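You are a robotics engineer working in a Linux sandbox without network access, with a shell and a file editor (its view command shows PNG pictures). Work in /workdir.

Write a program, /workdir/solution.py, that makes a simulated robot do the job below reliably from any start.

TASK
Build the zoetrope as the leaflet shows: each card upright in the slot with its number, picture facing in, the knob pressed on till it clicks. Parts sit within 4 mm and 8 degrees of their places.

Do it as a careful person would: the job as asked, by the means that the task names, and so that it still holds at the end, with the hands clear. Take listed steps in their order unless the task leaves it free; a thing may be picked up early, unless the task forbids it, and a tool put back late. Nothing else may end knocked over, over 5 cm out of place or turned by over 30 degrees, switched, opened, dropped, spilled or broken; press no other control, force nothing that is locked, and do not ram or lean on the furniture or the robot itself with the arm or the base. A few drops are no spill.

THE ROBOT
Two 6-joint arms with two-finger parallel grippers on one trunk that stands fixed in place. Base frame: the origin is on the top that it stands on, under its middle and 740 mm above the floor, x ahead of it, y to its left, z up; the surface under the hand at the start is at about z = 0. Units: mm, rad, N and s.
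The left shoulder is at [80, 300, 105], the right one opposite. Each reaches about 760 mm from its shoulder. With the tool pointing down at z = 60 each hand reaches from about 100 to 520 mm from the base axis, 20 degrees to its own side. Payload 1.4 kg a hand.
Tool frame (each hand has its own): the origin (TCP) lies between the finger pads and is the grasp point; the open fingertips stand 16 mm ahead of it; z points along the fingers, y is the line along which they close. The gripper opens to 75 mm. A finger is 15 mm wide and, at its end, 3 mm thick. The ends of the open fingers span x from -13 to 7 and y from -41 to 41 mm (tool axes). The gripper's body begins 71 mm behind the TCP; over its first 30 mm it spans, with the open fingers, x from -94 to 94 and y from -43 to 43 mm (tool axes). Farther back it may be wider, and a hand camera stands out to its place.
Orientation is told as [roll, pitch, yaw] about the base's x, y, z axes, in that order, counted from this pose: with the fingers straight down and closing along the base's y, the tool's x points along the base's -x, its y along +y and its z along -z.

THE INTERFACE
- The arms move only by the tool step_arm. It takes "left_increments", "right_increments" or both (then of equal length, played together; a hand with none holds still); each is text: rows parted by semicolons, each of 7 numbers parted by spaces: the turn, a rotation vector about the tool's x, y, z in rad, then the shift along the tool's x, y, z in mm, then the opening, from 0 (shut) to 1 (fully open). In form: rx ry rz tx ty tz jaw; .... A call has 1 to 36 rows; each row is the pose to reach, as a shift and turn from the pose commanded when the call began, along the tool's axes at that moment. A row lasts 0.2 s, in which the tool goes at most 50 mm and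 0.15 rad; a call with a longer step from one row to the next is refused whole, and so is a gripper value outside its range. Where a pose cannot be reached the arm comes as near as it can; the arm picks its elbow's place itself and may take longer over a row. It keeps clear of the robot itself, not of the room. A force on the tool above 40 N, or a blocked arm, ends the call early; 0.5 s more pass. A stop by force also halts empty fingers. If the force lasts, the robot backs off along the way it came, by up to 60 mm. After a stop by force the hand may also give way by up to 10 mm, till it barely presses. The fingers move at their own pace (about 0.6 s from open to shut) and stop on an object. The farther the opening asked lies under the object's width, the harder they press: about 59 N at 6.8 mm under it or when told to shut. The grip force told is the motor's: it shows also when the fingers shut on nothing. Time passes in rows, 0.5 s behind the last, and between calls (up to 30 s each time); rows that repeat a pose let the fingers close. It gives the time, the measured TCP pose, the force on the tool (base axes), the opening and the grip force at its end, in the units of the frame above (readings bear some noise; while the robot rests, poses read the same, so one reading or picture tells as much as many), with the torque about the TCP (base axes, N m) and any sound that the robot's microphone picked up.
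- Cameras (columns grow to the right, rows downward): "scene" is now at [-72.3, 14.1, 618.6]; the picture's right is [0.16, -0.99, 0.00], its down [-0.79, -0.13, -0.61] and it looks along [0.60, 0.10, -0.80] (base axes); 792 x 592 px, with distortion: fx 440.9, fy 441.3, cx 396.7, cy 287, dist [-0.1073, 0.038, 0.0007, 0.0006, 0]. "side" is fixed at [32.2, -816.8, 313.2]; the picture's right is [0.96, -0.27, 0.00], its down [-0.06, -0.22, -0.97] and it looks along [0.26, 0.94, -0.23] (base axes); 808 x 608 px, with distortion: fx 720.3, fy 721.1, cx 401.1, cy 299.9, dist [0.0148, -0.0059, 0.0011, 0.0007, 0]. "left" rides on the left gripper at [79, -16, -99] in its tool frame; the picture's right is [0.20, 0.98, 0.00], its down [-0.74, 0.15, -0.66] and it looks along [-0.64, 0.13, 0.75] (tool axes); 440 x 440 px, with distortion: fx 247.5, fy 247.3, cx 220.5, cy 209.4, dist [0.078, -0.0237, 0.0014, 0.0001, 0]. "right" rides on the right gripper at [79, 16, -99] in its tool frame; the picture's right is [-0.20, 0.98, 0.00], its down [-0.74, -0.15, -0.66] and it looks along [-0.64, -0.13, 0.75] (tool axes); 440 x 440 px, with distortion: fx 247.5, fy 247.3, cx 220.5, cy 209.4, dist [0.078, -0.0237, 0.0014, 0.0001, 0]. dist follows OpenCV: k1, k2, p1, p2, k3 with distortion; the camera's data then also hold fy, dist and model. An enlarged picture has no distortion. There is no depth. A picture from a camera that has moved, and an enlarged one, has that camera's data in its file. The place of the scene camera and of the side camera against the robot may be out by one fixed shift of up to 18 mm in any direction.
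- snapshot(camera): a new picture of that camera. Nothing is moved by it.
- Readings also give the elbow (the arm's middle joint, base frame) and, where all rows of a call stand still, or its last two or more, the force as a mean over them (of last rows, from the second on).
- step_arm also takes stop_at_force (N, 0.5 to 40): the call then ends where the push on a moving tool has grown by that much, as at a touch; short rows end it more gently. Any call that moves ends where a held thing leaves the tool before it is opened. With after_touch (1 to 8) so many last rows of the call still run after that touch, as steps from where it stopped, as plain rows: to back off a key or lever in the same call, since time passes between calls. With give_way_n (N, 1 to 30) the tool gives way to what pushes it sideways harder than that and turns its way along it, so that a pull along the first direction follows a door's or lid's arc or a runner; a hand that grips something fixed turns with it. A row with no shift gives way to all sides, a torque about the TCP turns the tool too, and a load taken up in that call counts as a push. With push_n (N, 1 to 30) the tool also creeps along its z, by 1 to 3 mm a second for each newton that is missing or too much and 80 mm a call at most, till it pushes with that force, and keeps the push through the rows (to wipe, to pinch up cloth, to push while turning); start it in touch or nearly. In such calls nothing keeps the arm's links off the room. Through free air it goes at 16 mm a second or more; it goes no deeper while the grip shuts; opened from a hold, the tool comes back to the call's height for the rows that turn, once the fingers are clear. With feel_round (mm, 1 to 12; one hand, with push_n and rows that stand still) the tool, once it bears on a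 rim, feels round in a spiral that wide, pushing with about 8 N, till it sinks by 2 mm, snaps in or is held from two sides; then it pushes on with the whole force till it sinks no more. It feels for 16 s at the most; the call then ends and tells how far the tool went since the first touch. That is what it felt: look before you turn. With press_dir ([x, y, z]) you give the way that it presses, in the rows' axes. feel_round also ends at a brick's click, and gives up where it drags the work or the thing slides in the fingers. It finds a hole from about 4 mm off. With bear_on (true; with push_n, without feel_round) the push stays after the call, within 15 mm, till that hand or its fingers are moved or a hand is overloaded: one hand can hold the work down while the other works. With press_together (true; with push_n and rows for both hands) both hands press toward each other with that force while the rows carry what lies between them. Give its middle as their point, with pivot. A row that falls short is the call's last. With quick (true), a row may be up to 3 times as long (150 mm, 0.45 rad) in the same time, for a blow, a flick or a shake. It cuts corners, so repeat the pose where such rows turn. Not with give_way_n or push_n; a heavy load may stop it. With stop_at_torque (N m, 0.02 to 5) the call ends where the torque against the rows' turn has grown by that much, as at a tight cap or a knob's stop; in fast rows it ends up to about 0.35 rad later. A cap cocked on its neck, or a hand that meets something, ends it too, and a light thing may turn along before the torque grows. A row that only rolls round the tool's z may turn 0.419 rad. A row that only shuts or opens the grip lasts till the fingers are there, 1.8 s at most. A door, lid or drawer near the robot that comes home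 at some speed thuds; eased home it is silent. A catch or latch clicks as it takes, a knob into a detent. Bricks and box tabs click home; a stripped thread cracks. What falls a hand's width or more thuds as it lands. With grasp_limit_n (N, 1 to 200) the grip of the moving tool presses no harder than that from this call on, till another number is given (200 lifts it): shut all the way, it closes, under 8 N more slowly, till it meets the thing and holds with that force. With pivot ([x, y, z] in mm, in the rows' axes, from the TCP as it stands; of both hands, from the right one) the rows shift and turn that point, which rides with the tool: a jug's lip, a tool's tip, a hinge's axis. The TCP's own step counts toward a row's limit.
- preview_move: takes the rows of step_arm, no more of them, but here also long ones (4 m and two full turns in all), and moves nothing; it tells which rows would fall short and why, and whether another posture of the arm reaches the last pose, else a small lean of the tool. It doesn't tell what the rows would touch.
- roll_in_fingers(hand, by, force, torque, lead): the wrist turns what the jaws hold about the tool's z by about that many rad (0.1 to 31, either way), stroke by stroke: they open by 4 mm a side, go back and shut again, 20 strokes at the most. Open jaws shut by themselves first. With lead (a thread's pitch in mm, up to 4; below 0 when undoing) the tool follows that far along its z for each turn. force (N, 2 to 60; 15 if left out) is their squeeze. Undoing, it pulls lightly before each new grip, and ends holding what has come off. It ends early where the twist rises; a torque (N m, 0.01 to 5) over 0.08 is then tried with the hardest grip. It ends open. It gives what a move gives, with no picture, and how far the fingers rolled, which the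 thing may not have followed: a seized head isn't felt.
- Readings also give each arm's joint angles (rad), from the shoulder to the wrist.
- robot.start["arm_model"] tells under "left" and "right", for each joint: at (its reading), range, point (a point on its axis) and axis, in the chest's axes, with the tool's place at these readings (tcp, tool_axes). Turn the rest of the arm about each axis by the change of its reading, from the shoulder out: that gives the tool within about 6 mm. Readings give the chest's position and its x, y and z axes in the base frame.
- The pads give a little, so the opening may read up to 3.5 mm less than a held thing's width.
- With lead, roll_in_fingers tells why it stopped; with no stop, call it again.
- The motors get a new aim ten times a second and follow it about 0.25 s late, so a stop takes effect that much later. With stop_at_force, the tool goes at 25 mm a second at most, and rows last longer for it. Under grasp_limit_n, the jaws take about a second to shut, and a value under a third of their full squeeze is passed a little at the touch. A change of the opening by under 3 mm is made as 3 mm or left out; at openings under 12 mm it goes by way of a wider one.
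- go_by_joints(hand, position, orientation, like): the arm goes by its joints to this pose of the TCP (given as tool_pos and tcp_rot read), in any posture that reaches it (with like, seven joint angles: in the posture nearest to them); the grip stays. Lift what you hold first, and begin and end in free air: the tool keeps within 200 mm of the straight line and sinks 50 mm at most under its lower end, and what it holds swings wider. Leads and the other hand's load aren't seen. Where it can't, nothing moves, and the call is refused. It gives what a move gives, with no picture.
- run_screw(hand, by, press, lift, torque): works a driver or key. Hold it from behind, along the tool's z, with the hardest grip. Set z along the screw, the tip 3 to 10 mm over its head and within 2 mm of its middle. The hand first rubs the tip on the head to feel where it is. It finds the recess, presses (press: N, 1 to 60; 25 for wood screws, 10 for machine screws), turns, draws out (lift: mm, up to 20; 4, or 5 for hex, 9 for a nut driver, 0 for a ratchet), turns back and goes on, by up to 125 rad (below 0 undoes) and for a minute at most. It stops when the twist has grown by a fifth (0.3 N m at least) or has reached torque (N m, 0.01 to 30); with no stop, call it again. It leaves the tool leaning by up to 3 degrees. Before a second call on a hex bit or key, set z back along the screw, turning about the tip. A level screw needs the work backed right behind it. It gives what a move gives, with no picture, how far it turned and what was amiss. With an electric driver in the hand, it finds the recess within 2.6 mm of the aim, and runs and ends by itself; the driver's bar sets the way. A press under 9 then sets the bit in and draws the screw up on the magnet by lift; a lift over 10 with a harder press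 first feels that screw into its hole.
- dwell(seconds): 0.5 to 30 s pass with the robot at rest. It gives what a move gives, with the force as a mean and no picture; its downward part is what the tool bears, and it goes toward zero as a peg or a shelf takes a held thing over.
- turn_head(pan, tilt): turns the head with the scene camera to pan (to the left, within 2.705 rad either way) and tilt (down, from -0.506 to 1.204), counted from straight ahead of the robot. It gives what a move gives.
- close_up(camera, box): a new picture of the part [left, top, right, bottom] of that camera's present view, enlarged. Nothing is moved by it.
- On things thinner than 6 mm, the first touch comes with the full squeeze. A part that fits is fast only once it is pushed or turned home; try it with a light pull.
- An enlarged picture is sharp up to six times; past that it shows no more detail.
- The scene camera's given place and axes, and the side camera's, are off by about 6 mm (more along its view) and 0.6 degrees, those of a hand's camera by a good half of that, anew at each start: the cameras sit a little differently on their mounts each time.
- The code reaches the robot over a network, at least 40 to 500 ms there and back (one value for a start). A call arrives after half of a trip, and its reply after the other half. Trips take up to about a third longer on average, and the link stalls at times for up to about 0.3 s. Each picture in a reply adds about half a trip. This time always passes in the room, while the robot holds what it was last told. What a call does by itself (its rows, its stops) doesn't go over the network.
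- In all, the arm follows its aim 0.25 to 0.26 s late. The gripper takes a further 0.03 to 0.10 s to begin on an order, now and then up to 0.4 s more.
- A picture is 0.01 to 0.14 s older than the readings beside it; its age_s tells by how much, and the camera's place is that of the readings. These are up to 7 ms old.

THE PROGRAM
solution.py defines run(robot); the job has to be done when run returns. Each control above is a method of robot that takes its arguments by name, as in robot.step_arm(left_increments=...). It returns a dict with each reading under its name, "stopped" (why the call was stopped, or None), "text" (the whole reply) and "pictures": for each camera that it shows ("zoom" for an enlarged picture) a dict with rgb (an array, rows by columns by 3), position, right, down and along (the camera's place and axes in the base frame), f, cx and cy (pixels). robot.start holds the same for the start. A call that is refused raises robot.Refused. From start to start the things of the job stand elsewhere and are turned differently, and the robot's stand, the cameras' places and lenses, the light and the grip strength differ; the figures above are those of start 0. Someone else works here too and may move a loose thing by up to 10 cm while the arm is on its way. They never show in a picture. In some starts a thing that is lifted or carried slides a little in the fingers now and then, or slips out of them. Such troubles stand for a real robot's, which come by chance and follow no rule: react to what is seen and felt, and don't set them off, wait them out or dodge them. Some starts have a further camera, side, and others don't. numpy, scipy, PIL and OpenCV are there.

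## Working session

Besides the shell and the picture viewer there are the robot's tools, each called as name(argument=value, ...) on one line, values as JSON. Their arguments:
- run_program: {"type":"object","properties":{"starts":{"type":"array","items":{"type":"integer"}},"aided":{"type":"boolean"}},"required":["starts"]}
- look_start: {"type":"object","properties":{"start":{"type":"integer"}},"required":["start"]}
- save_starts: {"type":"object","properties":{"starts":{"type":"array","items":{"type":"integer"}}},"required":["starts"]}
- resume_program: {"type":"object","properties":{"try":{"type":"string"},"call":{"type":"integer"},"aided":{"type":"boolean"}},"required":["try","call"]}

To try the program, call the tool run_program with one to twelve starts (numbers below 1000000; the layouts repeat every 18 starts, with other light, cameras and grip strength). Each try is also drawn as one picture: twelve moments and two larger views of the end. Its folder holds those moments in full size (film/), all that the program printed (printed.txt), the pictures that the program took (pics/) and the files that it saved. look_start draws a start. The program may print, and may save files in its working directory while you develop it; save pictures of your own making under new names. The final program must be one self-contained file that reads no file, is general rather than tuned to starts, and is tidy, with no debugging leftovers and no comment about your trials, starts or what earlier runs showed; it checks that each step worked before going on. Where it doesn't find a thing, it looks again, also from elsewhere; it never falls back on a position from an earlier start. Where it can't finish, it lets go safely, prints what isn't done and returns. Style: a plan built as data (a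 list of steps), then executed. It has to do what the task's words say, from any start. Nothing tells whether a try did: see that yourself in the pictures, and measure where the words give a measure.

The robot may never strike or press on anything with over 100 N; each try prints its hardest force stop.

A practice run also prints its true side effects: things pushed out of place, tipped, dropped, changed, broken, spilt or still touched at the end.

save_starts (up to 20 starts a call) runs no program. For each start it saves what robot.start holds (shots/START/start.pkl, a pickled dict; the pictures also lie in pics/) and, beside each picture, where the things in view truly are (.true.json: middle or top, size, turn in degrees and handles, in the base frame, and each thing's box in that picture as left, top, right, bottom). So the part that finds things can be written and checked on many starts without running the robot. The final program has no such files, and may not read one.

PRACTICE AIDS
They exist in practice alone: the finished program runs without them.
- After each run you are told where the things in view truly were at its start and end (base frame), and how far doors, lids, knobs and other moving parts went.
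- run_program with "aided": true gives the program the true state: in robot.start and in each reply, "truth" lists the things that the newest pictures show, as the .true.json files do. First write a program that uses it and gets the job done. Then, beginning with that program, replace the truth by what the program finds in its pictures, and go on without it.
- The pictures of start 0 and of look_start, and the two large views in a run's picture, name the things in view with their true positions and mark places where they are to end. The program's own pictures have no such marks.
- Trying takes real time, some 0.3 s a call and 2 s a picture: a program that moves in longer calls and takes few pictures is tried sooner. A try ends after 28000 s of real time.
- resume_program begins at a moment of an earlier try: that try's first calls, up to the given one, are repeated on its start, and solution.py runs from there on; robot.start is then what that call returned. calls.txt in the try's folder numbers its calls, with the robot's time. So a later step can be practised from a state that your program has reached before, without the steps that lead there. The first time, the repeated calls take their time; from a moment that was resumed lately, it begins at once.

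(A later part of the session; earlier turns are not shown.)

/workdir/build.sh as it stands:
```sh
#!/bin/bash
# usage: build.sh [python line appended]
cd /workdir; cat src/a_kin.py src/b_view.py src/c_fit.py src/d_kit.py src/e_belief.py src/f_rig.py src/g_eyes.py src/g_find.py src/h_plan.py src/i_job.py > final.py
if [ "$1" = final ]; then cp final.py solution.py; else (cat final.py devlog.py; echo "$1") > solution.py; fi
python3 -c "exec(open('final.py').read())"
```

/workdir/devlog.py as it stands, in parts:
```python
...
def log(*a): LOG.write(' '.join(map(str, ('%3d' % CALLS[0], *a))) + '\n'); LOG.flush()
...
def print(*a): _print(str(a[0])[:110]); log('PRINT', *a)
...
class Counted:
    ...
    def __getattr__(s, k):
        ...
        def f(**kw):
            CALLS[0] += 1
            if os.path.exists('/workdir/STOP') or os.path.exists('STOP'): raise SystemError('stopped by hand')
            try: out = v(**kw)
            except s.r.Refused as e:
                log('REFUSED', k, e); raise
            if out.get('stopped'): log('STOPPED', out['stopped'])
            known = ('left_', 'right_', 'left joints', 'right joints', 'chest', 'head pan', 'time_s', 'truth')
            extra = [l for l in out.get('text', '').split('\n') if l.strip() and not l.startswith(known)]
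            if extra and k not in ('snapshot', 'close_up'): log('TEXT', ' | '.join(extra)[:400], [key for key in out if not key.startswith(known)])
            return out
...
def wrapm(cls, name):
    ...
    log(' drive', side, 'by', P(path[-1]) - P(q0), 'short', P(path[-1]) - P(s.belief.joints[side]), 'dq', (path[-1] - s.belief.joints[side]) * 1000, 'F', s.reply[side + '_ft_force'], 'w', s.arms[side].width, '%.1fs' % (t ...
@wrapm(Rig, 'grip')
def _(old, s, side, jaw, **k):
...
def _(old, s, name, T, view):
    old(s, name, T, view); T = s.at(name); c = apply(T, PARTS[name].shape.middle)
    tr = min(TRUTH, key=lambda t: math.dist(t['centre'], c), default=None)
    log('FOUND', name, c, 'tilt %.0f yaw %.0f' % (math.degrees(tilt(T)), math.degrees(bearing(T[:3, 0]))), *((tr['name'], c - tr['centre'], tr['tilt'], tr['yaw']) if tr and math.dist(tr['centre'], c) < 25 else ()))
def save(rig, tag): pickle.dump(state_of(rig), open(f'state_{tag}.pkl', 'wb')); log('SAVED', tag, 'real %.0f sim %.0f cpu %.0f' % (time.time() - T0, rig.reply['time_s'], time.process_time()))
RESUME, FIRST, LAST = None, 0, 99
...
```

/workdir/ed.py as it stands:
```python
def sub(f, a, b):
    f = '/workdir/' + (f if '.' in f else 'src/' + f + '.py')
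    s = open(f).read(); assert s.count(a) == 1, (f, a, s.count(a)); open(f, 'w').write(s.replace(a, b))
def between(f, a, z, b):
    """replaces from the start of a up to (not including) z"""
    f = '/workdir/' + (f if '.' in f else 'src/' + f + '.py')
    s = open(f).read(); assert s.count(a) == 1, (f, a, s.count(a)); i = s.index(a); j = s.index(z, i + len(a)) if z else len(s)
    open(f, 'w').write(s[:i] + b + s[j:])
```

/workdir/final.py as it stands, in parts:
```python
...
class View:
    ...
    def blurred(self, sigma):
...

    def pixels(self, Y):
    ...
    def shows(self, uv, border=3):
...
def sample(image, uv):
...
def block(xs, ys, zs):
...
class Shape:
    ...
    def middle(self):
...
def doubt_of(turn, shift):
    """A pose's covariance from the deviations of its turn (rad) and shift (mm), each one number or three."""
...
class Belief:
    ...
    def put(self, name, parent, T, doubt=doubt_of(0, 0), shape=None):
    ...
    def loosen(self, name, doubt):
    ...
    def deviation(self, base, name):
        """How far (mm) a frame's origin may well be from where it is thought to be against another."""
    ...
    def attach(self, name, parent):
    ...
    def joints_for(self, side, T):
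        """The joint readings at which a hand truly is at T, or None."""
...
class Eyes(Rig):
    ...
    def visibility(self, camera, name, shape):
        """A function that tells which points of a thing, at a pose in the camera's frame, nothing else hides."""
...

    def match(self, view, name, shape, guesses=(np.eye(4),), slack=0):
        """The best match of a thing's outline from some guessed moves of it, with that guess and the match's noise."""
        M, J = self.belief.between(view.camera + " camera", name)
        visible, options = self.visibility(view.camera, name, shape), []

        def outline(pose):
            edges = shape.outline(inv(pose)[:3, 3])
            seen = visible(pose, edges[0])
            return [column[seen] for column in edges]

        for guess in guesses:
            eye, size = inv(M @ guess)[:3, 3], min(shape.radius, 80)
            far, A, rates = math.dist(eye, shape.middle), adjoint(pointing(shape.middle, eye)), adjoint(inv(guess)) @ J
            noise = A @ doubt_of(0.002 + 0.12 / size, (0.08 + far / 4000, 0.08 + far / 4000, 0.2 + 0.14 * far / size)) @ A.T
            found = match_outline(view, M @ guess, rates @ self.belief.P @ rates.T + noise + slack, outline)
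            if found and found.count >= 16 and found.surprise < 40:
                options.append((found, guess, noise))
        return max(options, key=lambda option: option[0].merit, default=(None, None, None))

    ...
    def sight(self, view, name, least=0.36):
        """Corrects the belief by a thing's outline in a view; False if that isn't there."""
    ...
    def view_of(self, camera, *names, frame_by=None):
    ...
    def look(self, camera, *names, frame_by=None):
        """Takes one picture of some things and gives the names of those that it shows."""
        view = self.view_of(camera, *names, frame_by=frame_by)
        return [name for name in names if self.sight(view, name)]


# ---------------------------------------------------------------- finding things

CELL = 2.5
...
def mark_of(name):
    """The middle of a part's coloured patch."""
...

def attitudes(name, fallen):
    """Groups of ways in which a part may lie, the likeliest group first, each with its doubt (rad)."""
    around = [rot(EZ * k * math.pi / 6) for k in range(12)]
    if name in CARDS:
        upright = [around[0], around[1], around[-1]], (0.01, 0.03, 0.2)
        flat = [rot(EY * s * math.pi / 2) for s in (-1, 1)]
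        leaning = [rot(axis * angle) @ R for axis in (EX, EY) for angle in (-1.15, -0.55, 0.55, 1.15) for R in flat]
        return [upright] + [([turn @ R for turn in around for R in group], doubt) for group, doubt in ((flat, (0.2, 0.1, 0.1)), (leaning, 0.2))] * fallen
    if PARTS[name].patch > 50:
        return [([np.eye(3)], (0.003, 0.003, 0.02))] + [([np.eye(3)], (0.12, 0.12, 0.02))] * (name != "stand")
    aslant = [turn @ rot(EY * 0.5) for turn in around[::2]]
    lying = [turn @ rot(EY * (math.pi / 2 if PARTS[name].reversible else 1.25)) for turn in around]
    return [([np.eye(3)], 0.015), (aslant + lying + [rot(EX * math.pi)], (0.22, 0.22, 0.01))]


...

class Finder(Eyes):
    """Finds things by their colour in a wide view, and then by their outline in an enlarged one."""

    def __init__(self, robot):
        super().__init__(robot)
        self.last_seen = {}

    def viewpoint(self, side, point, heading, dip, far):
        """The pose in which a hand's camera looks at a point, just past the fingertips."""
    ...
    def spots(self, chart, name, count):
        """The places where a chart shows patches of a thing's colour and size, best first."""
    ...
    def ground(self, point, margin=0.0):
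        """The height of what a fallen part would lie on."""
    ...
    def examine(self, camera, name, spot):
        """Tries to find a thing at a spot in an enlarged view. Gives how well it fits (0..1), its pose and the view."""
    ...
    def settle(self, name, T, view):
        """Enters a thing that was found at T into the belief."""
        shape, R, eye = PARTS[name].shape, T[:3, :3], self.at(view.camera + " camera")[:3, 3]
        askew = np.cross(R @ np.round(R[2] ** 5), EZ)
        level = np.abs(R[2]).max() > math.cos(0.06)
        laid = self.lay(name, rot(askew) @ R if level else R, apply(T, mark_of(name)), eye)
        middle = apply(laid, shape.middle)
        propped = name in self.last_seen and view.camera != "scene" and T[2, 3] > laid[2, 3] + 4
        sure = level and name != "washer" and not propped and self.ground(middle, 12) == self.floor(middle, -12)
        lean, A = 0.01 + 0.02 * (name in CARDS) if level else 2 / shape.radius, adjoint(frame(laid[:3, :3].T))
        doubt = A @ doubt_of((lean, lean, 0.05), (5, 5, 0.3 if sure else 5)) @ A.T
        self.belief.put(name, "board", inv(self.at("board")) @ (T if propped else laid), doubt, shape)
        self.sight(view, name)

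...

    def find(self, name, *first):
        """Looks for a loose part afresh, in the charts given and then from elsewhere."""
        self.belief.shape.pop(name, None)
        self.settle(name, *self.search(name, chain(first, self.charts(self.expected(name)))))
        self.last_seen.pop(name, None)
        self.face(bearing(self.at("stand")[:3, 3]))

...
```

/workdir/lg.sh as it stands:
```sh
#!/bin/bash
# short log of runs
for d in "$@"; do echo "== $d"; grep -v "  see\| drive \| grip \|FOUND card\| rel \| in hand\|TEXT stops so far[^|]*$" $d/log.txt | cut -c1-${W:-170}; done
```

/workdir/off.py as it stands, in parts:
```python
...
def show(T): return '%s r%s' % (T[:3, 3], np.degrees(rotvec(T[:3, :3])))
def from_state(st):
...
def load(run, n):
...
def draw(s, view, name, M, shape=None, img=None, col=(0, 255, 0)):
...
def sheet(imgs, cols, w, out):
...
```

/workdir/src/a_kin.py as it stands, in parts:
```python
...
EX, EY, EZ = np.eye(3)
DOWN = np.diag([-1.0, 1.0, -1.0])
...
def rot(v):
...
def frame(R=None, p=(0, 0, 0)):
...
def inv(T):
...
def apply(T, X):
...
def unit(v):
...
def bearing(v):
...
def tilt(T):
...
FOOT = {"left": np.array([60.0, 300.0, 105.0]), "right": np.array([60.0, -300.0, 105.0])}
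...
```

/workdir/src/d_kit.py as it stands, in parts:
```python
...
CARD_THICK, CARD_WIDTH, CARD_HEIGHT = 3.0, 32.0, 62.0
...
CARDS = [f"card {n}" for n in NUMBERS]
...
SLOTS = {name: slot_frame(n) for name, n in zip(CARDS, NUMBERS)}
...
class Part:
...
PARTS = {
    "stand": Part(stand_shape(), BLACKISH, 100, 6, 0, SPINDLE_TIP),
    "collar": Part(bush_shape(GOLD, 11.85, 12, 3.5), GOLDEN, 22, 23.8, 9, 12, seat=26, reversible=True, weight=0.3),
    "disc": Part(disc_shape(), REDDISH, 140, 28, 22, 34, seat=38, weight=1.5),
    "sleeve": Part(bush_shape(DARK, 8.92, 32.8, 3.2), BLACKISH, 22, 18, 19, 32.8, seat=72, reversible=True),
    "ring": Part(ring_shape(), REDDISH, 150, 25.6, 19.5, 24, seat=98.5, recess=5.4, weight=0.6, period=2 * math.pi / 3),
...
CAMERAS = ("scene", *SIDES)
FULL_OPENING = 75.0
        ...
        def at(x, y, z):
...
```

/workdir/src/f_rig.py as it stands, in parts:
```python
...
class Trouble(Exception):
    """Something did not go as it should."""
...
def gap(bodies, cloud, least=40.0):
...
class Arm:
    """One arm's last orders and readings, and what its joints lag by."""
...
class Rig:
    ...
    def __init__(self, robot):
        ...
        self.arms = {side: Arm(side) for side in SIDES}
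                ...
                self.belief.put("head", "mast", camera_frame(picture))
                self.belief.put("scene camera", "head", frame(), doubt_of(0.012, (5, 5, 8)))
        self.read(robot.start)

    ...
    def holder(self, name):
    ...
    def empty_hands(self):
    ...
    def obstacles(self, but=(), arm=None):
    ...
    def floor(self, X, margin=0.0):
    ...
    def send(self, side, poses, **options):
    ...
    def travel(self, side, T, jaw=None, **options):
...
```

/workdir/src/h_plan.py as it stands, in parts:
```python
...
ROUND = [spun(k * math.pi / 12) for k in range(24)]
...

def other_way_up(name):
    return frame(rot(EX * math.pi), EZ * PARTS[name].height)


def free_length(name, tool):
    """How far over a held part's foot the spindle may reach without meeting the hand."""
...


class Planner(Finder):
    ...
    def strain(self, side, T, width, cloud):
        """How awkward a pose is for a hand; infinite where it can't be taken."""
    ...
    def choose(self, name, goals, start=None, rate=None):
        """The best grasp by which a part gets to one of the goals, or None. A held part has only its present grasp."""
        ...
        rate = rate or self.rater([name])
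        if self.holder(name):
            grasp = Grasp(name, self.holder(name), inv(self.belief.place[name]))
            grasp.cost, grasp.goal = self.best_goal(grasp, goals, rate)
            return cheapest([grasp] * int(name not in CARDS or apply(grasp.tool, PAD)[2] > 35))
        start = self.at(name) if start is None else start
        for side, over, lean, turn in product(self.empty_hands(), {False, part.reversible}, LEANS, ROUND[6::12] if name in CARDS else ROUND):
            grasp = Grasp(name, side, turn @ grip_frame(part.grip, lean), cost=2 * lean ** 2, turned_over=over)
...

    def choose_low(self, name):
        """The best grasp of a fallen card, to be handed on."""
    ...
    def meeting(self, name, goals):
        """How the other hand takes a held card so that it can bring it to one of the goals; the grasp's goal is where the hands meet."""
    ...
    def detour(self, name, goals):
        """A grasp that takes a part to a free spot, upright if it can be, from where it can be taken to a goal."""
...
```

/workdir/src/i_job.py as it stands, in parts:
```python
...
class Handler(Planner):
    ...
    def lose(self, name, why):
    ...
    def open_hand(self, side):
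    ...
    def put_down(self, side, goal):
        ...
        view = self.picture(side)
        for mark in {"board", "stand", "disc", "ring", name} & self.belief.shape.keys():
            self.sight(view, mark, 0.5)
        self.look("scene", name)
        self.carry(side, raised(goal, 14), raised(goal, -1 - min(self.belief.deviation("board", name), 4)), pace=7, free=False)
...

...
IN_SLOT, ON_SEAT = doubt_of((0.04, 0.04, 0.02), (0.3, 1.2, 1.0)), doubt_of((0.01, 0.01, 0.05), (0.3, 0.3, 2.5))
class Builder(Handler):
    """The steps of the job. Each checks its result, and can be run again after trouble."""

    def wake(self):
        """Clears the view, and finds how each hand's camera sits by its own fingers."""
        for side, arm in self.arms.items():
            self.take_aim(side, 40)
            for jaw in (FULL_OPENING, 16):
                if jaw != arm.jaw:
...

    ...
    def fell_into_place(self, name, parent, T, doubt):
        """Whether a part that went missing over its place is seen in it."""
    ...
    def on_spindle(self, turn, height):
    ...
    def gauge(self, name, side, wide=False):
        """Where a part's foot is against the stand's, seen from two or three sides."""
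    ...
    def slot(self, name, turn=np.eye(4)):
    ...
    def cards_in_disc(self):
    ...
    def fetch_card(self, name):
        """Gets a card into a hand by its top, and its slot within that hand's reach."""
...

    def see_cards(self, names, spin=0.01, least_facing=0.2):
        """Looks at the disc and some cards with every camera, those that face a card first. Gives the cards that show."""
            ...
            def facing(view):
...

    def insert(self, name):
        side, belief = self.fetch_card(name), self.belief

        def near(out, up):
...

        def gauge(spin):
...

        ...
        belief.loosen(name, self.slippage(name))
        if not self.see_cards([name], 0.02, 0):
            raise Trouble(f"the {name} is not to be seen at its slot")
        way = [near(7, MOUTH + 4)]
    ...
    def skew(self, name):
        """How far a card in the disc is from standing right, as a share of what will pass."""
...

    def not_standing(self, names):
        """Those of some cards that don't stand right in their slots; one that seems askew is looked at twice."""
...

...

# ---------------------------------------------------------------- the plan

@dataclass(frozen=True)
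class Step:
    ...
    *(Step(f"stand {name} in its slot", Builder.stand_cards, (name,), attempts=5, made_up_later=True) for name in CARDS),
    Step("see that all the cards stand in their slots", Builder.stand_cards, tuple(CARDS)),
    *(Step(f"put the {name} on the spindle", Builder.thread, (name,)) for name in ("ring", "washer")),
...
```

```bash
cd /workdir && cat > e3.py <<'EOF'
from ed import *
sub('i_job', '''        if self.holder(name):
            self.open_hand(self.holder(name))
        belief.attach(name, side)
        belief.loosen(name, doubt_of(0.04, 1.0))
        self.arms[side].held = name
''', '''        giver, self.arms[side].held = self.holder(name), name
        belief.attach(name, side)
        belief.loosen(name, doubt_of(0.04, 1.0))
        if giver:
            self.open_hand(giver)
''')
sub('i_job', '''        for mark in {"board", "stand", "disc", "ring", name} & self.belief.shape.keys():
            self.sight(view, mark, 0.5)
''', '''        for mark in dict.fromkeys(("board", "stand", "disc", "ring", name)):
            if mark in self.belief.shape:
                self.sight(view, mark, 0.5)
''')
sub('i_job', '''can be run again after trouble."""

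''', '''can be run again after trouble."""

    def __init__(self, robot):
        super().__init__(robot)
        self.disturbed = set()

''')
between('i_job', '    def see_cards', '    def insert', '''    def facing(self, view, name):
        """How squarely a view sees a card's front or back, 0 to 1."""
        return abs(unit(self.belief.between(name, view.camera + " camera")[0][:3, 3] - PARTS[name].shape.middle)[0])

    def see_cards(self, names, spin, least_facing=0.2):
        """Looks at the disc and some cards with every camera, those that face a card first. Gives the cards that are plainly missing."""
        self.belief.loosen("disc", doubt_of((0.002, 0.002, spin), 0))
        views = [self.view_of(camera, "disc", *names) for camera in CAMERAS]
        views, missing = [view for view in views if self.sight(view, "disc")], []
        for name in names:
            useful = sorted((view for view in views if self.facing(view, name) >= least_facing), key=lambda view: -self.facing(view, name))
            seen = [view for view in useful if self.sight(view, name, 0.45)]
            if not seen and any(self.in_view(view, name) > 0.6 for view in useful):
                missing.append(name)
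        return missing

''')
sub('i_job', '''        if not self.see_cards([name], 0.02, 0):
''', '''        if self.see_cards([name], 0.02, 0):
''')
sub('i_job', '''        side, belief = self.fetch_card(name), self.belief
''', '''        self.disturbed |= {card for card in CARDS if math.dist(SLOTS[card][:3, 3], SLOTS[name][:3, 3]) < 2.5 * CARD_WIDTH}
        side, belief = self.fetch_card(name), self.belief
''')
between('i_job', '    def not_standing', '\n\n# ---------------------------------------------------------------- the plan', '''    def askew_cards(self):
        """Looks at the cards that a hand has been near, and again at any that seem askew. Gives those that are."""
        for _ in range(2):
            names = [name for name in self.cards_in_disc() if name in self.disturbed]
            for name in names:
                self.belief.put(name, "disc", self.belief.place[name], IN_SLOT)
            missing = self.see_cards(names, 0.03) if names else []
            self.disturbed = {name for name in self.cards_in_disc() if name in missing or self.skew(name) > 1}
        if missing:
            self.lose(missing[0], "is not in its slot")
        return sorted(self.disturbed)

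    def room_over_slot(self, name):
        others = [apply(self.belief.place[card], PARTS[card].shape.cloud) for card in self.cards_in_disc() if card != name]
        return min((gap([(SLOTS[name], PARTS[name].shape)], cloud, 1.0) for cloud in others), default=1.0)

    def stand_cards(self, *names):
        """Stands some cards in their slots, and stands up again any that are pushed askew."""
        for _ in range(len(names) + 4):
            for name in names:
                self.fell_into_place(name, "disc", SLOTS[name], IN_SLOT)
            wrong = self.askew_cards() + [name for name in names if name not in self.cards_in_disc()]
            if not wrong:
                return
            self.insert(max(wrong, key=lambda name: (self.room_over_slot(name), bool(self.holder(name)))))
        raise Trouble("the cards don't stay upright")

    def check_cards(self):
        self.disturbed = set(CARDS)
        self.stand_cards(*CARDS)

    def check_whole(self):
        self.disturbed = set(CARDS)
        wrong = self.askew_cards()
        wrong += [name for name in ("disc", "ring", "knob") if abs(self.gauge(name, "left", wide=True)[2] - PARTS[name].seat) > 3]
        if wrong:
            raise Trouble(f"out of place: {', '.join(wrong)}")
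''')
sub('i_job', 'Builder.stand_cards, tuple(CARDS)),', 'Builder.check_cards),')
sub('g_eyes', '''    def match(self, view''', '''    def in_view(self, view, name):
        """The share of a thing that a view should show."""
        M, shape = self.belief.between(view.camera + " camera", name)[0], self.belief.shape[name]
        return (view.shows(view.pixels(apply(M, shape.cloud))) & self.visibility(view.camera, name, shape)(M, shape.cloud)).mean()

    def match(self, view''')
sub('g_find', '''        self.sight(view, name)

    def search''', '''        self.sight(view, name)
        if middle[2] > self.ground(middle) > self.floor(middle):
            self.belief.attach(name, "disc")

    def search''')
sub('g_find', '''        upright = [around[0], around[1], around[-1]], (0.01, 0.03, 0.2)''', '''        upright = around if fallen else [around[0], around[1], around[-1]], (0.01, 0.03, 0.2)''')
EOF
python3 e3.py && ./build.sh "" && cat > t40.py <<'EOF'
from off import *
for run, k, name in (('016_start31', 4, 'collar'), ('016_start24', 4, 'collar'), ('016_start28', 4, 'collar'), ('016_start31', 4, 'knob'), ('016_start24', 7, 'knob'), ('016_start28', 7, 'knob'), ('016_start30', 7, 'knob')):
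    s = from_state(pickle.load(open(f'runs/{run}/state_{k}.pkl', 'rb'))); s.failed_grasps = []
    goals = [s.on_spindle(bearing(t[:3, 0]), PARTS[name].seat) for t in ROUND]
    t = time.time(); g = s.choose(name, goals)
    print(run, name, show(s.at(name)), g and (g.side, round(g.cost, 1), s.belief.joints_for(g.side, s.at(name) @ g.tool)), '%.1fs' % (time.time() - t))
    if not g:
        t = time.time(); g = s.detour(name, goals); print('   detour', g and (g.side, round(g.cost, 1), show(g.goal)), '%.1fs' % (time.time() - t))
EOF
python3 t40.py
```

```text
016_start31 collar [ 36.2 152.5  -0.1] r[-0.  -0.2  0. ] ('left', np.float64(12.1), array([-1.4, -0.6,  2.7,  0.9, -0.5, -1.2])) 0.7s
016_start24 collar [ 110.8 -100.2   -0.3] r[-0.1 -0.2 -0.1] ('right', np.float64(7.7), array([ 1.4, -0.4,  2.6,  0.6, -0.2, -0.6])) 1.0s
016_start28 collar [143.4 415.7  -0.1] r[-0.1 -0.2 -0.4] ('left', np.float64(9.4), array([ 0.6,  0.1,  2.3,  1.1,  0.2, -0.5])) 0.6s
016_start31 knob [ 90.6 110.6  -0.1] r[ 0.4 -0.1 -0.2] ('left', np.float64(5.9), array([-1.5, -0.5,  2.6,  0.7,  0.3,  0.7])) 0.9s
016_start24 knob [ 114.  -153.2    5.8] r[-14.1  69.3  22.8] ('right', np.float64(6.6), array([ 0.9,  0.2,  2.2,  1.1,  0.2, -0.4])) 0.4s
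016_start28 knob [146.2 344.6  -5.6] r[-16.6  14.6  60.5] ('left', np.float64(13.3), array([ 0.9, -0.3,  2.5,  1.1, -0.1,  0.5])) 0.3s
016_start30 knob [150.2  91.5   0.1] r[-0.1  0.  -0.1] ('right', np.float64(5.4), array([1.3, 0.2, 2.1, 0.3, 0.2, 0.2])) 1.0s
```

```bash
cd /workdir && cat > t41.py <<'EOF'
from off import *
imgs = []
for run, wide, zoom in (('016_start28', 292, 293), ('016_start30', 320, 321)):
    s, v = load(run, wide); _, vz = load(run, zoom); s.failed_grasps = []
    name = [n for n in CARDS if n not in s.belief.shape][0]
    s.last_seen = {name: s.last_seen[name]}
    s.picture = lambda cam, X=None, m=0: v if X is None else vz
    chart = s.chart('scene'); spots = s.spots(chart, name, 5); print(run, name, s.last_seen, np.array(spots))
    t = time.time(); score, T, view = s.examine('scene', name, spots[0]); print(score, show(T), time.time() - t)
    s.settle(name, T, view); print(show(s.at(name)), s.belief.deviation('board', name))
    imgs.append(draw(s, vz, name, s.belief.between('scene camera', name)[0]))
    t = time.time(); g = s.choose_low(name); print(g and (g.side, g.cost, g.by_edges, show(g.tool), show(s.at(name) @ g.tool @ frame(DOWN))), time.time() - t)
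    if g:
        s.arms[g.side].held = name; s.arms[g.side].width = 32; s.belief.put(name, g.side, inv(g.tool))
        t = time.time(); m = s.meeting(name, [s.slot(name, turn) for turn in ROUND]); print(m and (m.side, m.cost, show(m.goal), s.belief.joints_for(m.side, m.goal @ m.tool), s.belief.joints_for(g.side, m.goal @ g.tool)), time.time() - t)
sheet(imgs, 2, 600, 'v/m.png')
EOF
python3 t41.py
```

```text
016_start28 card 3 {'card 3': array([325.5, 289.1,  63.3])} [[327.5 382.5  18.1]
 [ 27.5  25.   18.1]
 [ 25.  -22.5  18.1]
 [-20.  -27.5  18.1]
 [-20.   27.5  18.1]]
0.9556399031471453 [324.5 394.3  11.3] r[ 43.4  82.5 -43.5] 1.045835018157959
[324.3 394.1  11.6] r[ 43.4  82.5 -43.5] 0.9088182088157027
('left', np.float64(6.782769693835819), True, '[-15.7   0.   15.5] r[ 0. 90.  0.]', '[333.2 381.3  27.3] r[ -0.1   0.3 -55.7]') 0.1211690902709961
('right', np.float64(20.432388139380357), '[247.4   0.7 246.4] r[106.5  -0.5 -92.4]', array([ 1.3, -0.9,  2.6,  0.1, -0.2,  1.9]), array([-1.2, -0.1,  1.5,  1.3,  0. , -1.4])) 2.376197576522827
016_start30 card 8 {'card 8': array([ 431.8, -228.6,  178.5])} [[ 452.5 -217.5   17.6]
 [ 627.5  542.5   17.6]
 [ 597.5  555.    17.6]
 [  37.5   22.5   17.6]
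 [  35.   -20.    17.6]]
0.7240464398530682 [ 460.6 -236.5   26.1] r[-37.3 -98.9 -52. ] 5.398594379425049
[ 460.5 -236.4   26.3] r[-37.  -99.1 -52.2] 3.2117869358684
('right', np.float64(7.993857360909548), True, '[15.7  0.  16.5] r[ -0. -90.  -0.]', '[ 446.5 -222.9   38.1] r[  9.3 -17.3 -54.8]') 0.10069489479064941
('left', np.float64(12.645342601759205), '[ 334.1 -171.2  246. ] r[-28.9 -93.1 -71. ]', array([-1.1,  0.1,  2.4, -1.1,  0.5,  1. ]), array([ 0.3, -0.3,  1.6,  1.3,  0.1, -1.4])) 0.8357651233673096
```

View /workdir/v/m.png

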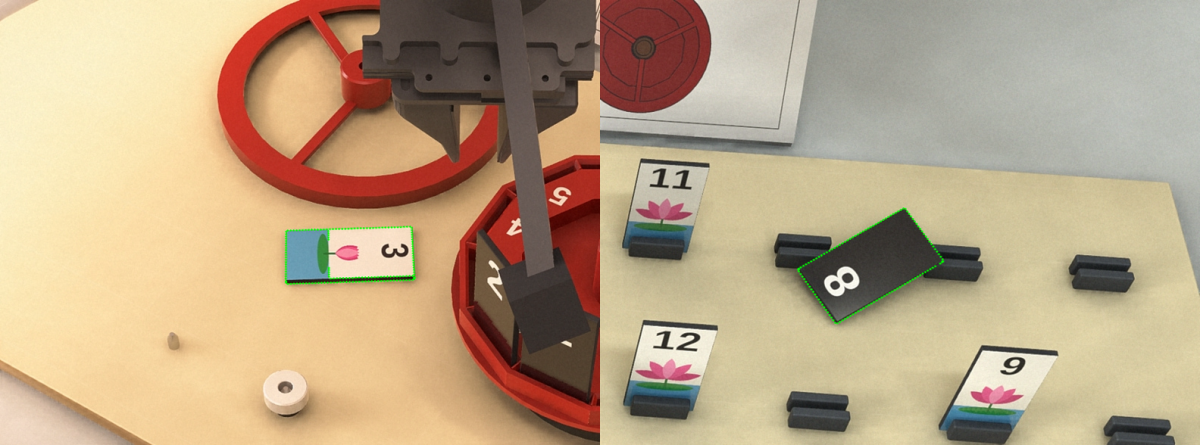

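```bash
cd /workdir && cat > e4.py <<'EOF'
from ed import *
sub('g_find', '''class Finder(Eyes):''', '''def upside_down(view, M):
    """Whether the card at M has its top at the other end; on either face the top is where the white is."""
    ends = (block([0], np.arange(-11, 11, 0.5), np.arange(z, z + 15, 0.5)) for z in (4, CARD_HEIGHT - 19))
    low, high = (np.percentile(sample(view.blurred(0.8), view.pixels(apply(M, X)))[:, 0], 90) for X in ends)
    return low > high


class Finder(Eyes):''')
sub('g_find', '''        shape, R, eye = PARTS[name].shape, T[:3, :3], self.at(view.camera + " camera")[:3, 3]
''', '''        if name in CARDS and name in self.last_seen and upside_down(view, inv(self.at(view.camera + " camera")) @ T):
            T = T @ other_way_up(name)
        shape, R, eye = PARTS[name].shape, T[:3, :3], self.at(view.camera + " camera")[:3, 3]
''')
between('h_plan', 'def other_way_up', 'def free_length', '')
sub('g_find', '''def attitudes(''', '''def other_way_up(name):
    return frame(rot(EX * math.pi), EZ * PARTS[name].height)


def attitudes(''')
sub('g_find', '''    def find(self, name, *first):''', '''    def look_closer(self, name):
        """Makes sure from close by of how a fallen part lies."""
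        point, cloud = apply(self.at(name), mark_of(name)), self.obstacles(["board"])
        poses = [(side, self.viewpoint(side, point, bearing(point - FOOT[side]) + turn, dip, far))
                 for side, turn, dip, far in product(self.empty_hands(), (-0.6, 0, 0.6), (0.8, 1.1), (250, 310))]
        side, T = min(poses, key=lambda pose: self.strain(*pose, FULL_OPENING, cloud))
        self.travel(side, T, FULL_OPENING)
        self.look(side, "stand", "board")
        if not self.sight(self.view_of(side, name), name, 0.7):
            score, T, view = self.examine(side, name, apply(self.at(name), mark_of(name)))
            if score < 0.5:
                del self.belief.shape[name]
                raise Trouble(f"the {name} doesn't show from close by")
            self.settle(name, T, view)
            self.look("scene", name)

    def find(self, name, *first):''')
sub('g_find', '''        self.last_seen.pop(name, None)
''', '''        if name in self.last_seen and tilt(self.at(name)) > 0.2 and not PARTS[name].shape.pattern:
            self.look_closer(name)
        self.last_seen.pop(name, None)
''')
sub('devlog.py', '''            if out.get('stopped'): log''', '''            if out.get('truth'): TRUTH[:] = out['truth']
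            if out.get('stopped'): log''')
sub('devlog.py', '''@wrapm(Rig, 'grip')''', '''DROPS = {}
@wrapm(Rig, 'travel')
def _(old, s, side, T, *a, **k):
    arm = s.arms[side]
    if arm.held not in DROPS: return old(s, side, T, *a, **k)
    share = DROPS.pop(arm.held); send = s.send; count = [0]
    def dropping(side, poses, **o):
        k0 = int(share * (len(poses) - 4)); log('DROPPING', arm.held, k0, len(poses))
        def row(T):
            count[0] += 1; arm.jaw = arm.width + 8 if k0 < count[0] <= k0 + 2 else 0; return Arm.row(arm, T)
        arm.row = row
        try: send(side, poses + [poses[-1]] * 3, **o)
        finally: del arm.row; arm.jaw = 0
    s.send = dropping
    try: old(s, side, T, *a, **k)
    finally: del s.send
@wrapm(Finder, 'look_closer')
def _(old, s, name):
    old(s, name); report('CLOSER', s, name)
def report(tag, s, name):
    T = s.at(name); c = apply(T, PARTS[name].shape.middle)
    tr = min(TRUTH, key=lambda t: math.dist(t['centre'], c), default=None)
    log(tag, name, c, 'tilt %.0f yaw %.0f' % (math.degrees(tilt(T)), math.degrees(bearing(T[:3, 0]))), *((tr['name'], c - tr['centre'], tr['tilt'], tr['yaw']) if tr and math.dist(tr['centre'], c) < 25 else ()))
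@wrapm(Rig, 'grip')''')
between('devlog.py', '''    old(s, name, T, view); T = s.at(name); c''', 'def save(', '''    old(s, name, T, view); report('REFOUND' if name in s.last_seen else 'FOUND', s, name)
''')
sub('lg.sh', 'FOUND card\\|', ' FOUND card\\| skew\\|')
EOF
python3 e4.py && ./build.sh "LAST=11; DROPS={'card 1': 0.4, 'card 3': 0.65}"
```

```text
(no output)
```

run_program(starts=[0,1,3,10], aided=true)

```text
start 0: the program ran to its end; ended at 684 s after 407 calls; force stops 0; side effects: zoetrope card1 is still touched; picture: runs/017_start0/film.png
truly, at the start (base frame, mm): bearing collar middle [144.0, 96.0, 6.0], turned -127.0 degrees; slotted disc middle [237.0, 359.0, 27.0], turned 148.0 degrees; spacer sleeve middle [509.0, 364.0, 26.0], turned 141.0 degrees; picture card middle [260.0, -105.0, 41.0], turned -90.0 degrees; picture card middle [260.0, -177.0, 41.0], turned -90.0 degrees; picture card middle [260.0, -249.0, 41.0], turned -90.0 degrees; picture card middle [260.0, -321.0, 41.0], turned -90.0 degrees; picture card middle [355.0, -105.0, 41.0], turned -90.0 degrees; picture card middle [355.0, -177.0, 41.0], turned -90.0 degrees; picture card middle [355.0, -249.0, 41.0], turned -90.0 degrees; picture card middle [355.0, -321.0, 41.0], turned -90.0 degrees; picture card middle [450.0, -105.0, 41.0], turned -90.0 degrees; picture card middle [450.0, -177.0, 41.0], turned -90.0 degrees; picture card middle [450.0, -249.0, 41.0], turned -90.0 degrees; picture card middle [450.0, -321.0, 41.0], turned -90.0 degrees; top ring middle [435.0, 220.0, 22.0], turned -90.0 degrees
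truly, at the end (base frame, mm): slotted disc middle [360.0, 30.0, 65.0], turned 166.0 degrees; spacer sleeve middle [360.0, 30.0, 98.0], turned -150.0 degrees; picture card middle [260.0, -105.0, 41.0], turned -90.0 degrees; picture card middle [313.0, -18.0, 83.0], turned 136.0 degrees; picture card middle [260.0, -249.0, 41.0], turned -90.0 degrees; picture card middle [260.0, -321.0, 41.0], turned -90.0 degrees; picture card middle [355.0, -105.0, 41.0], turned -90.0 degrees; picture card middle [355.0, -177.0, 41.0], turned -90.0 degrees; picture card middle [355.0, -249.0, 41.0], turned -90.0 degrees; picture card middle [127.0, -587.0, 240.0], turned 103.0 degrees; picture card middle [448.0, -105.0, 41.0], turned -90.0 degrees; picture card middle [294.0, 48.0, 83.0], turned -104.0 degrees; picture card middle [450.0, -249.0, 41.0], turned -90.0 degrees; picture card middle [450.0, -321.0, 41.0], turned -90.0 degrees; top ring middle [435.0, 220.0, 22.0], turned -90.0 degrees; thrust washer middle [250.0, 140.0, 21.0], turned -90.0 degrees
stand card 1 in its slot: the card 1 is not in the fingers
stand card 1 in its slot: the card 1 is not where it was
stand card 1 in its slot: the card 1 lies where no hand can take it
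stand card 1 in its slot: the card 1 doesn't show from close by
stand card 1 in its slot: the card 1 is not where it was
stand card 3 in its slot: the card 3 is not in the fingers
stand card 3 in its slot: the slot of the card 3 is out of reach
stand card 3 in its slot: the slot of the card 3 is out of reach
stand card 3 in its slot: the slot of the card 3 is out of reach
stand card 3 in its slot: the slot of the card 3 is out of reach
put down what the hands hold: the right arm can't reach
put down what the hands hold: the right arm can't reach
put down what the hands hold: the right arm can't reach
put down what the hands hold: the right arm can't reach
stand card 4 in its slot: the card 4 lies where no hand can take it
stand card 4 in its slot: the left arm can't reach

start 1: the program ran to its end; ended at 813 s after 483 calls; force stops 1, the hardest at 44 N; side effects: none; picture: runs/017_start1/film.png
truly, at the start (base frame, mm): bearing collar middle [242.0, 44.0, 16.0], turned 61.0 degrees; slotted disc middle [312.0, 370.0, 27.0], turned -18.0 degrees; spacer sleeve middle [464.0, 371.0, 26.0], turned 66.0 degrees; picture card middle [260.0, -155.0, 41.0], turned -90.0 degrees; picture card middle [260.0, -227.0, 41.0], turned -90.0 degrees; picture card middle [260.0, -299.0, 41.0], turned -90.0 degrees; picture card middle [260.0, -371.0, 41.0], turned -90.0 degrees; picture card middle [355.0, -155.0, 41.0], turned -90.0 degrees; picture card middle [355.0, -227.0, 41.0], turned -90.0 degrees; picture card middle [355.0, -299.0, 41.0], turned -90.0 degrees; picture card middle [355.0, -371.0, 41.0], turned -90.0 degrees; picture card middle [450.0, -155.0, 41.0], turned -90.0 degrees; picture card middle [450.0, -227.0, 41.0],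 turned -90.0 degrees; picture card middle [450.0, -299.0, 41.0], turned -90.0 degrees; picture card middle [450.0, -371.0, 41.0], turned -90.0 degrees; top ring middle [435.0, 170.0, 22.0], turned -90.0 degrees
truly, at the end (base frame, mm): bearing collar middle [360.0, -20.0, 42.0], turned 43.0 degrees; slotted disc middle [360.0, -20.0, 65.0], turned -121.0 degrees; spacer sleeve middle [360.0, -20.0, 98.0], turned 10.0 degrees; picture card middle [260.0, -155.0, 41.0], turned -90.0 degrees; picture card middle [393.0, -79.0, 83.0], turned -151.0 degrees; picture card middle [260.0, -299.0, 41.0], turned -90.0 degrees; picture card middle [326.0, -77.0, 83.0], turned 149.0 degrees; picture card middle [355.0, -155.0, 41.0], turned -90.0 degrees; picture card middle [355.0, -227.0, 41.0], turned -90.0 degrees; picture card middle [355.0, -299.0, 41.0], turned -90.0 degrees; picture card middle [359.0, -88.0, 83.0], turned 179.0 degrees; picture card middle [450.0, -155.0, 41.0], turned -90.0 degrees; picture card middle [332.0, -13.0, 61.0], turned 173.0 degrees; picture card middle [450.0, -299.0, 41.0], turned -90.0 degrees; picture card middle [450.0, -371.0, 41.0], turned -90.0 degrees; top ring middle [435.0, 170.0, 22.0], turned -90.0 degrees
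stand card 1 in its slot: the card 1 is not in the fingers
stand card 1 in its slot: the card 1 lies where no hand can take it
stand card 1 in its slot: the card 1 doesn't show from close by
stand card 1 in its slot: the card 1 doesn't show from close by
stand card 1 in its slot: the card 1 doesn't show from close by
stand card 2 in its slot: the right arm stopped: stopped in row 8 (right hand): the force on the tool passed i
stand card 2 in its slot: the card 2 is not over its slot
stand card 2 in its slot: the card 2 is not over its slot
stand card 2 in its slot: the card 2 is not over its slot
stand card 3 in its slot: the card 3 is not in the fingers

start 3: the program ran to its end; ended at 994 s after 518 calls; force stops 0; side effects: zoetrope card3 is still touched; picture: runs/017_start3/film.png
truly, at the start (base frame, mm): bearing collar middle [238.0, 218.0, 16.0], turned 71.0 degrees; slotted disc middle [223.0, 360.0, 27.0], turned 25.0 degrees; spacer sleeve middle [413.0, 368.0, 26.0], turned -174.0 degrees; picture card middle [260.0, -105.0, 41.0], turned -90.0 degrees; picture card middle [260.0, -177.0, 41.0], turned -90.0 degrees; picture card middle [260.0, -249.0, 41.0], turned -90.0 degrees; picture card middle [260.0, -321.0, 41.0], turned -90.0 degrees; picture card middle [355.0, -105.0, 41.0], turned -90.0 degrees; picture card middle [355.0, -177.0, 41.0], turned -90.0 degrees; picture card middle [355.0, -249.0, 41.0], turned -90.0 degrees; picture card middle [355.0, -321.0, 41.0], turned -90.0 degrees; picture card middle [450.0, -105.0, 41.0], turned -90.0 degrees; picture card middle [450.0, -177.0, 41.0], turned -90.0 degrees; picture card middle [450.0, -249.0, 41.0], turned -90.0 degrees; picture card middle [450.0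, -321.0, 41.0], turned -90.0 degrees; top ring middle [435.0, 220.0, 22.0], turned -90.0 degrees
truly, at the end (base frame, mm): bearing collar middle [360.0, 30.0, 42.0], turned 91.0 degrees; slotted disc middle [361.0, 30.0, 65.0], turned 98.0 degrees; spacer sleeve middle [360.0, 30.0, 98.0], turned -55.0 degrees; picture card middle [260.0, -105.0, 41.0], turned -90.0 degrees; picture card middle [297.0, 55.0, 83.0], turned 68.0 degrees; picture card middle [260.0, -249.0, 41.0], turned -90.0 degrees; picture card middle [351.0, 97.0, 83.0], turned 8.0 degrees; picture card middle [355.0, -105.0, 41.0], turned -90.0 degrees; picture card middle [355.0, -177.0, 41.0], turned -90.0 degrees; picture card middle [355.0, -249.0, 41.0], turned -90.0 degrees; picture card middle [415.0, -332.0, 26.0], turned 157.0 degrees; picture card middle [450.0, -105.0, 41.0], turned -90.0 degrees; picture card middle [113.0, 567.0, 231.0], turned -102.0 degrees; picture card middle [450.0, -249.0, 41.0], turned -90.0 degrees; picture card middle [450.0, -321.0, 41.0], turned -90.0 degrees; top ring middle [435.0, 220.0, 22.0], turned -90.0 degrees
stand card 1 in its slot: the disc can't be turned
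stand card 1 in its slot: the card 1 is not in the fingers
stand card 1 in its slot: the card 1 is not where it was
stand card 1 in its slot: the card 1 is not where it was
stand card 1 in its slot: the fingers don't get round the card 1 that way
stand card 2 in its slot: the card 2 doesn't go into its slot
stand card 3 in its slot: the card 3 is not in the fingers
stand card 3 in its slot: the card 3 is not where it was
stand card 3 in its slot: the card 3 doesn't show from close by
stand card 3 in its slot: the card 3 is not where it was
stand card 3 in its slot: the left arm stopped: out of reach
put down what the hands hold: the left arm can't reach
put down what the hands hold: the left arm can't reach
put down what the hands hold: the left arm can't reach
put down what the hands hold: the left arm can't reach

start 10: the program ran to its end; ended at 701 s after 483 calls; force stops 0; side effects: none; picture: runs/017_start10/film.png
truly, at the start (base frame, mm): bearing collar middle [139.0, 412.0, 6.0], turned 115.0 degrees; slotted disc middle [216.0, 593.0, 27.0], turned -53.0 degrees; spacer sleeve middle [493.0, 554.0, 26.0], turned -36.0 degrees; picture card middle [260.0, 95.0, 41.0], turned -90.0 degrees; picture card middle [260.0, 23.0, 41.0], turned -90.0 degrees; picture card middle [260.0, -49.0, 41.0], turned -90.0 degrees; picture card middle [260.0, -121.0, 41.0], turned -90.0 degrees; picture card middle [355.0, 95.0, 41.0], turned -90.0 degrees; picture card middle [355.0, 23.0, 41.0], turned -90.0 degrees; picture card middle [355.0, -49.0, 41.0], turned -90.0 degrees; picture card middle [355.0, -121.0, 41.0], turned -90.0 degrees; picture card middle [450.0, 95.0, 41.0], turned -90.0 degrees; picture card middle [450.0,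 23.0, 41.0], turned -90.0 degrees; picture card middle [450.0, -49.0, 41.0], turned -90.0 degrees; picture card middle [450.0, -121.0, 41.0], turned -90.0 degrees; top ring middle [435.0, 420.0, 22.0], turned -90.0 degrees
truly, at the end (base frame, mm): bearing collar middle [360.0, 230.0, 42.0], turned -13.0 degrees; slotted disc middle [360.0, 230.0, 65.0], turned 79.0 degrees; spacer sleeve middle [360.0, 230.0, 98.0], turned 135.0 degrees; picture card middle [260.0, 95.0, 41.0], turned -90.0 degrees; picture card middle [309.0, 274.0, 83.0], turned 49.0 degrees; picture card middle [260.0, -49.0, 41.0], turned -90.0 degrees; picture card middle [373.0, 296.0, 83.0], turned -11.0 degrees; picture card middle [355.0, 95.0, 41.0], turned -90.0 degrees; picture card middle [355.0, 23.0, 41.0], turned -90.0 degrees; picture card middle [355.0, -49.0, 41.0], turned -90.0 degrees; picture card middle [416.0, -124.0, 17.0], turned -138.0 degrees; picture card middle [450.0, 95.0, 41.0], turned -90.0 degrees; picture card middle [237.0, 211.0, 12.0], turned -173.0 degrees; picture card middle [450.0, -49.0, 41.0], turned -90.0 degrees; picture card middle [450.0, -121.0, 41.0], turned -89.0 degrees; top ring middle [435.0, 420.0, 22.0], turned -90.0 degrees
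stand card 1 in its slot: the card 1 is not in the fingers
stand card 1 in its slot: the card 1 lies where no hand can take it
stand card 1 in its slot: the card 1 is not where it was
stand card 1 in its slot: the card 1 lies where no hand can take it
stand card 1 in its slot: the card 1 is not where it was
stand card 3 in its slot: the card 3 is not in the fingers
stand card 3 in its slot: the card 3 can't be handed over
stand card 3 in its slot: the card 3 can't be handed over
stand card 3 in its slot: the card 3 lies where no hand can take it
stand card 3 in its slot: the card 3 can't be handed over
```

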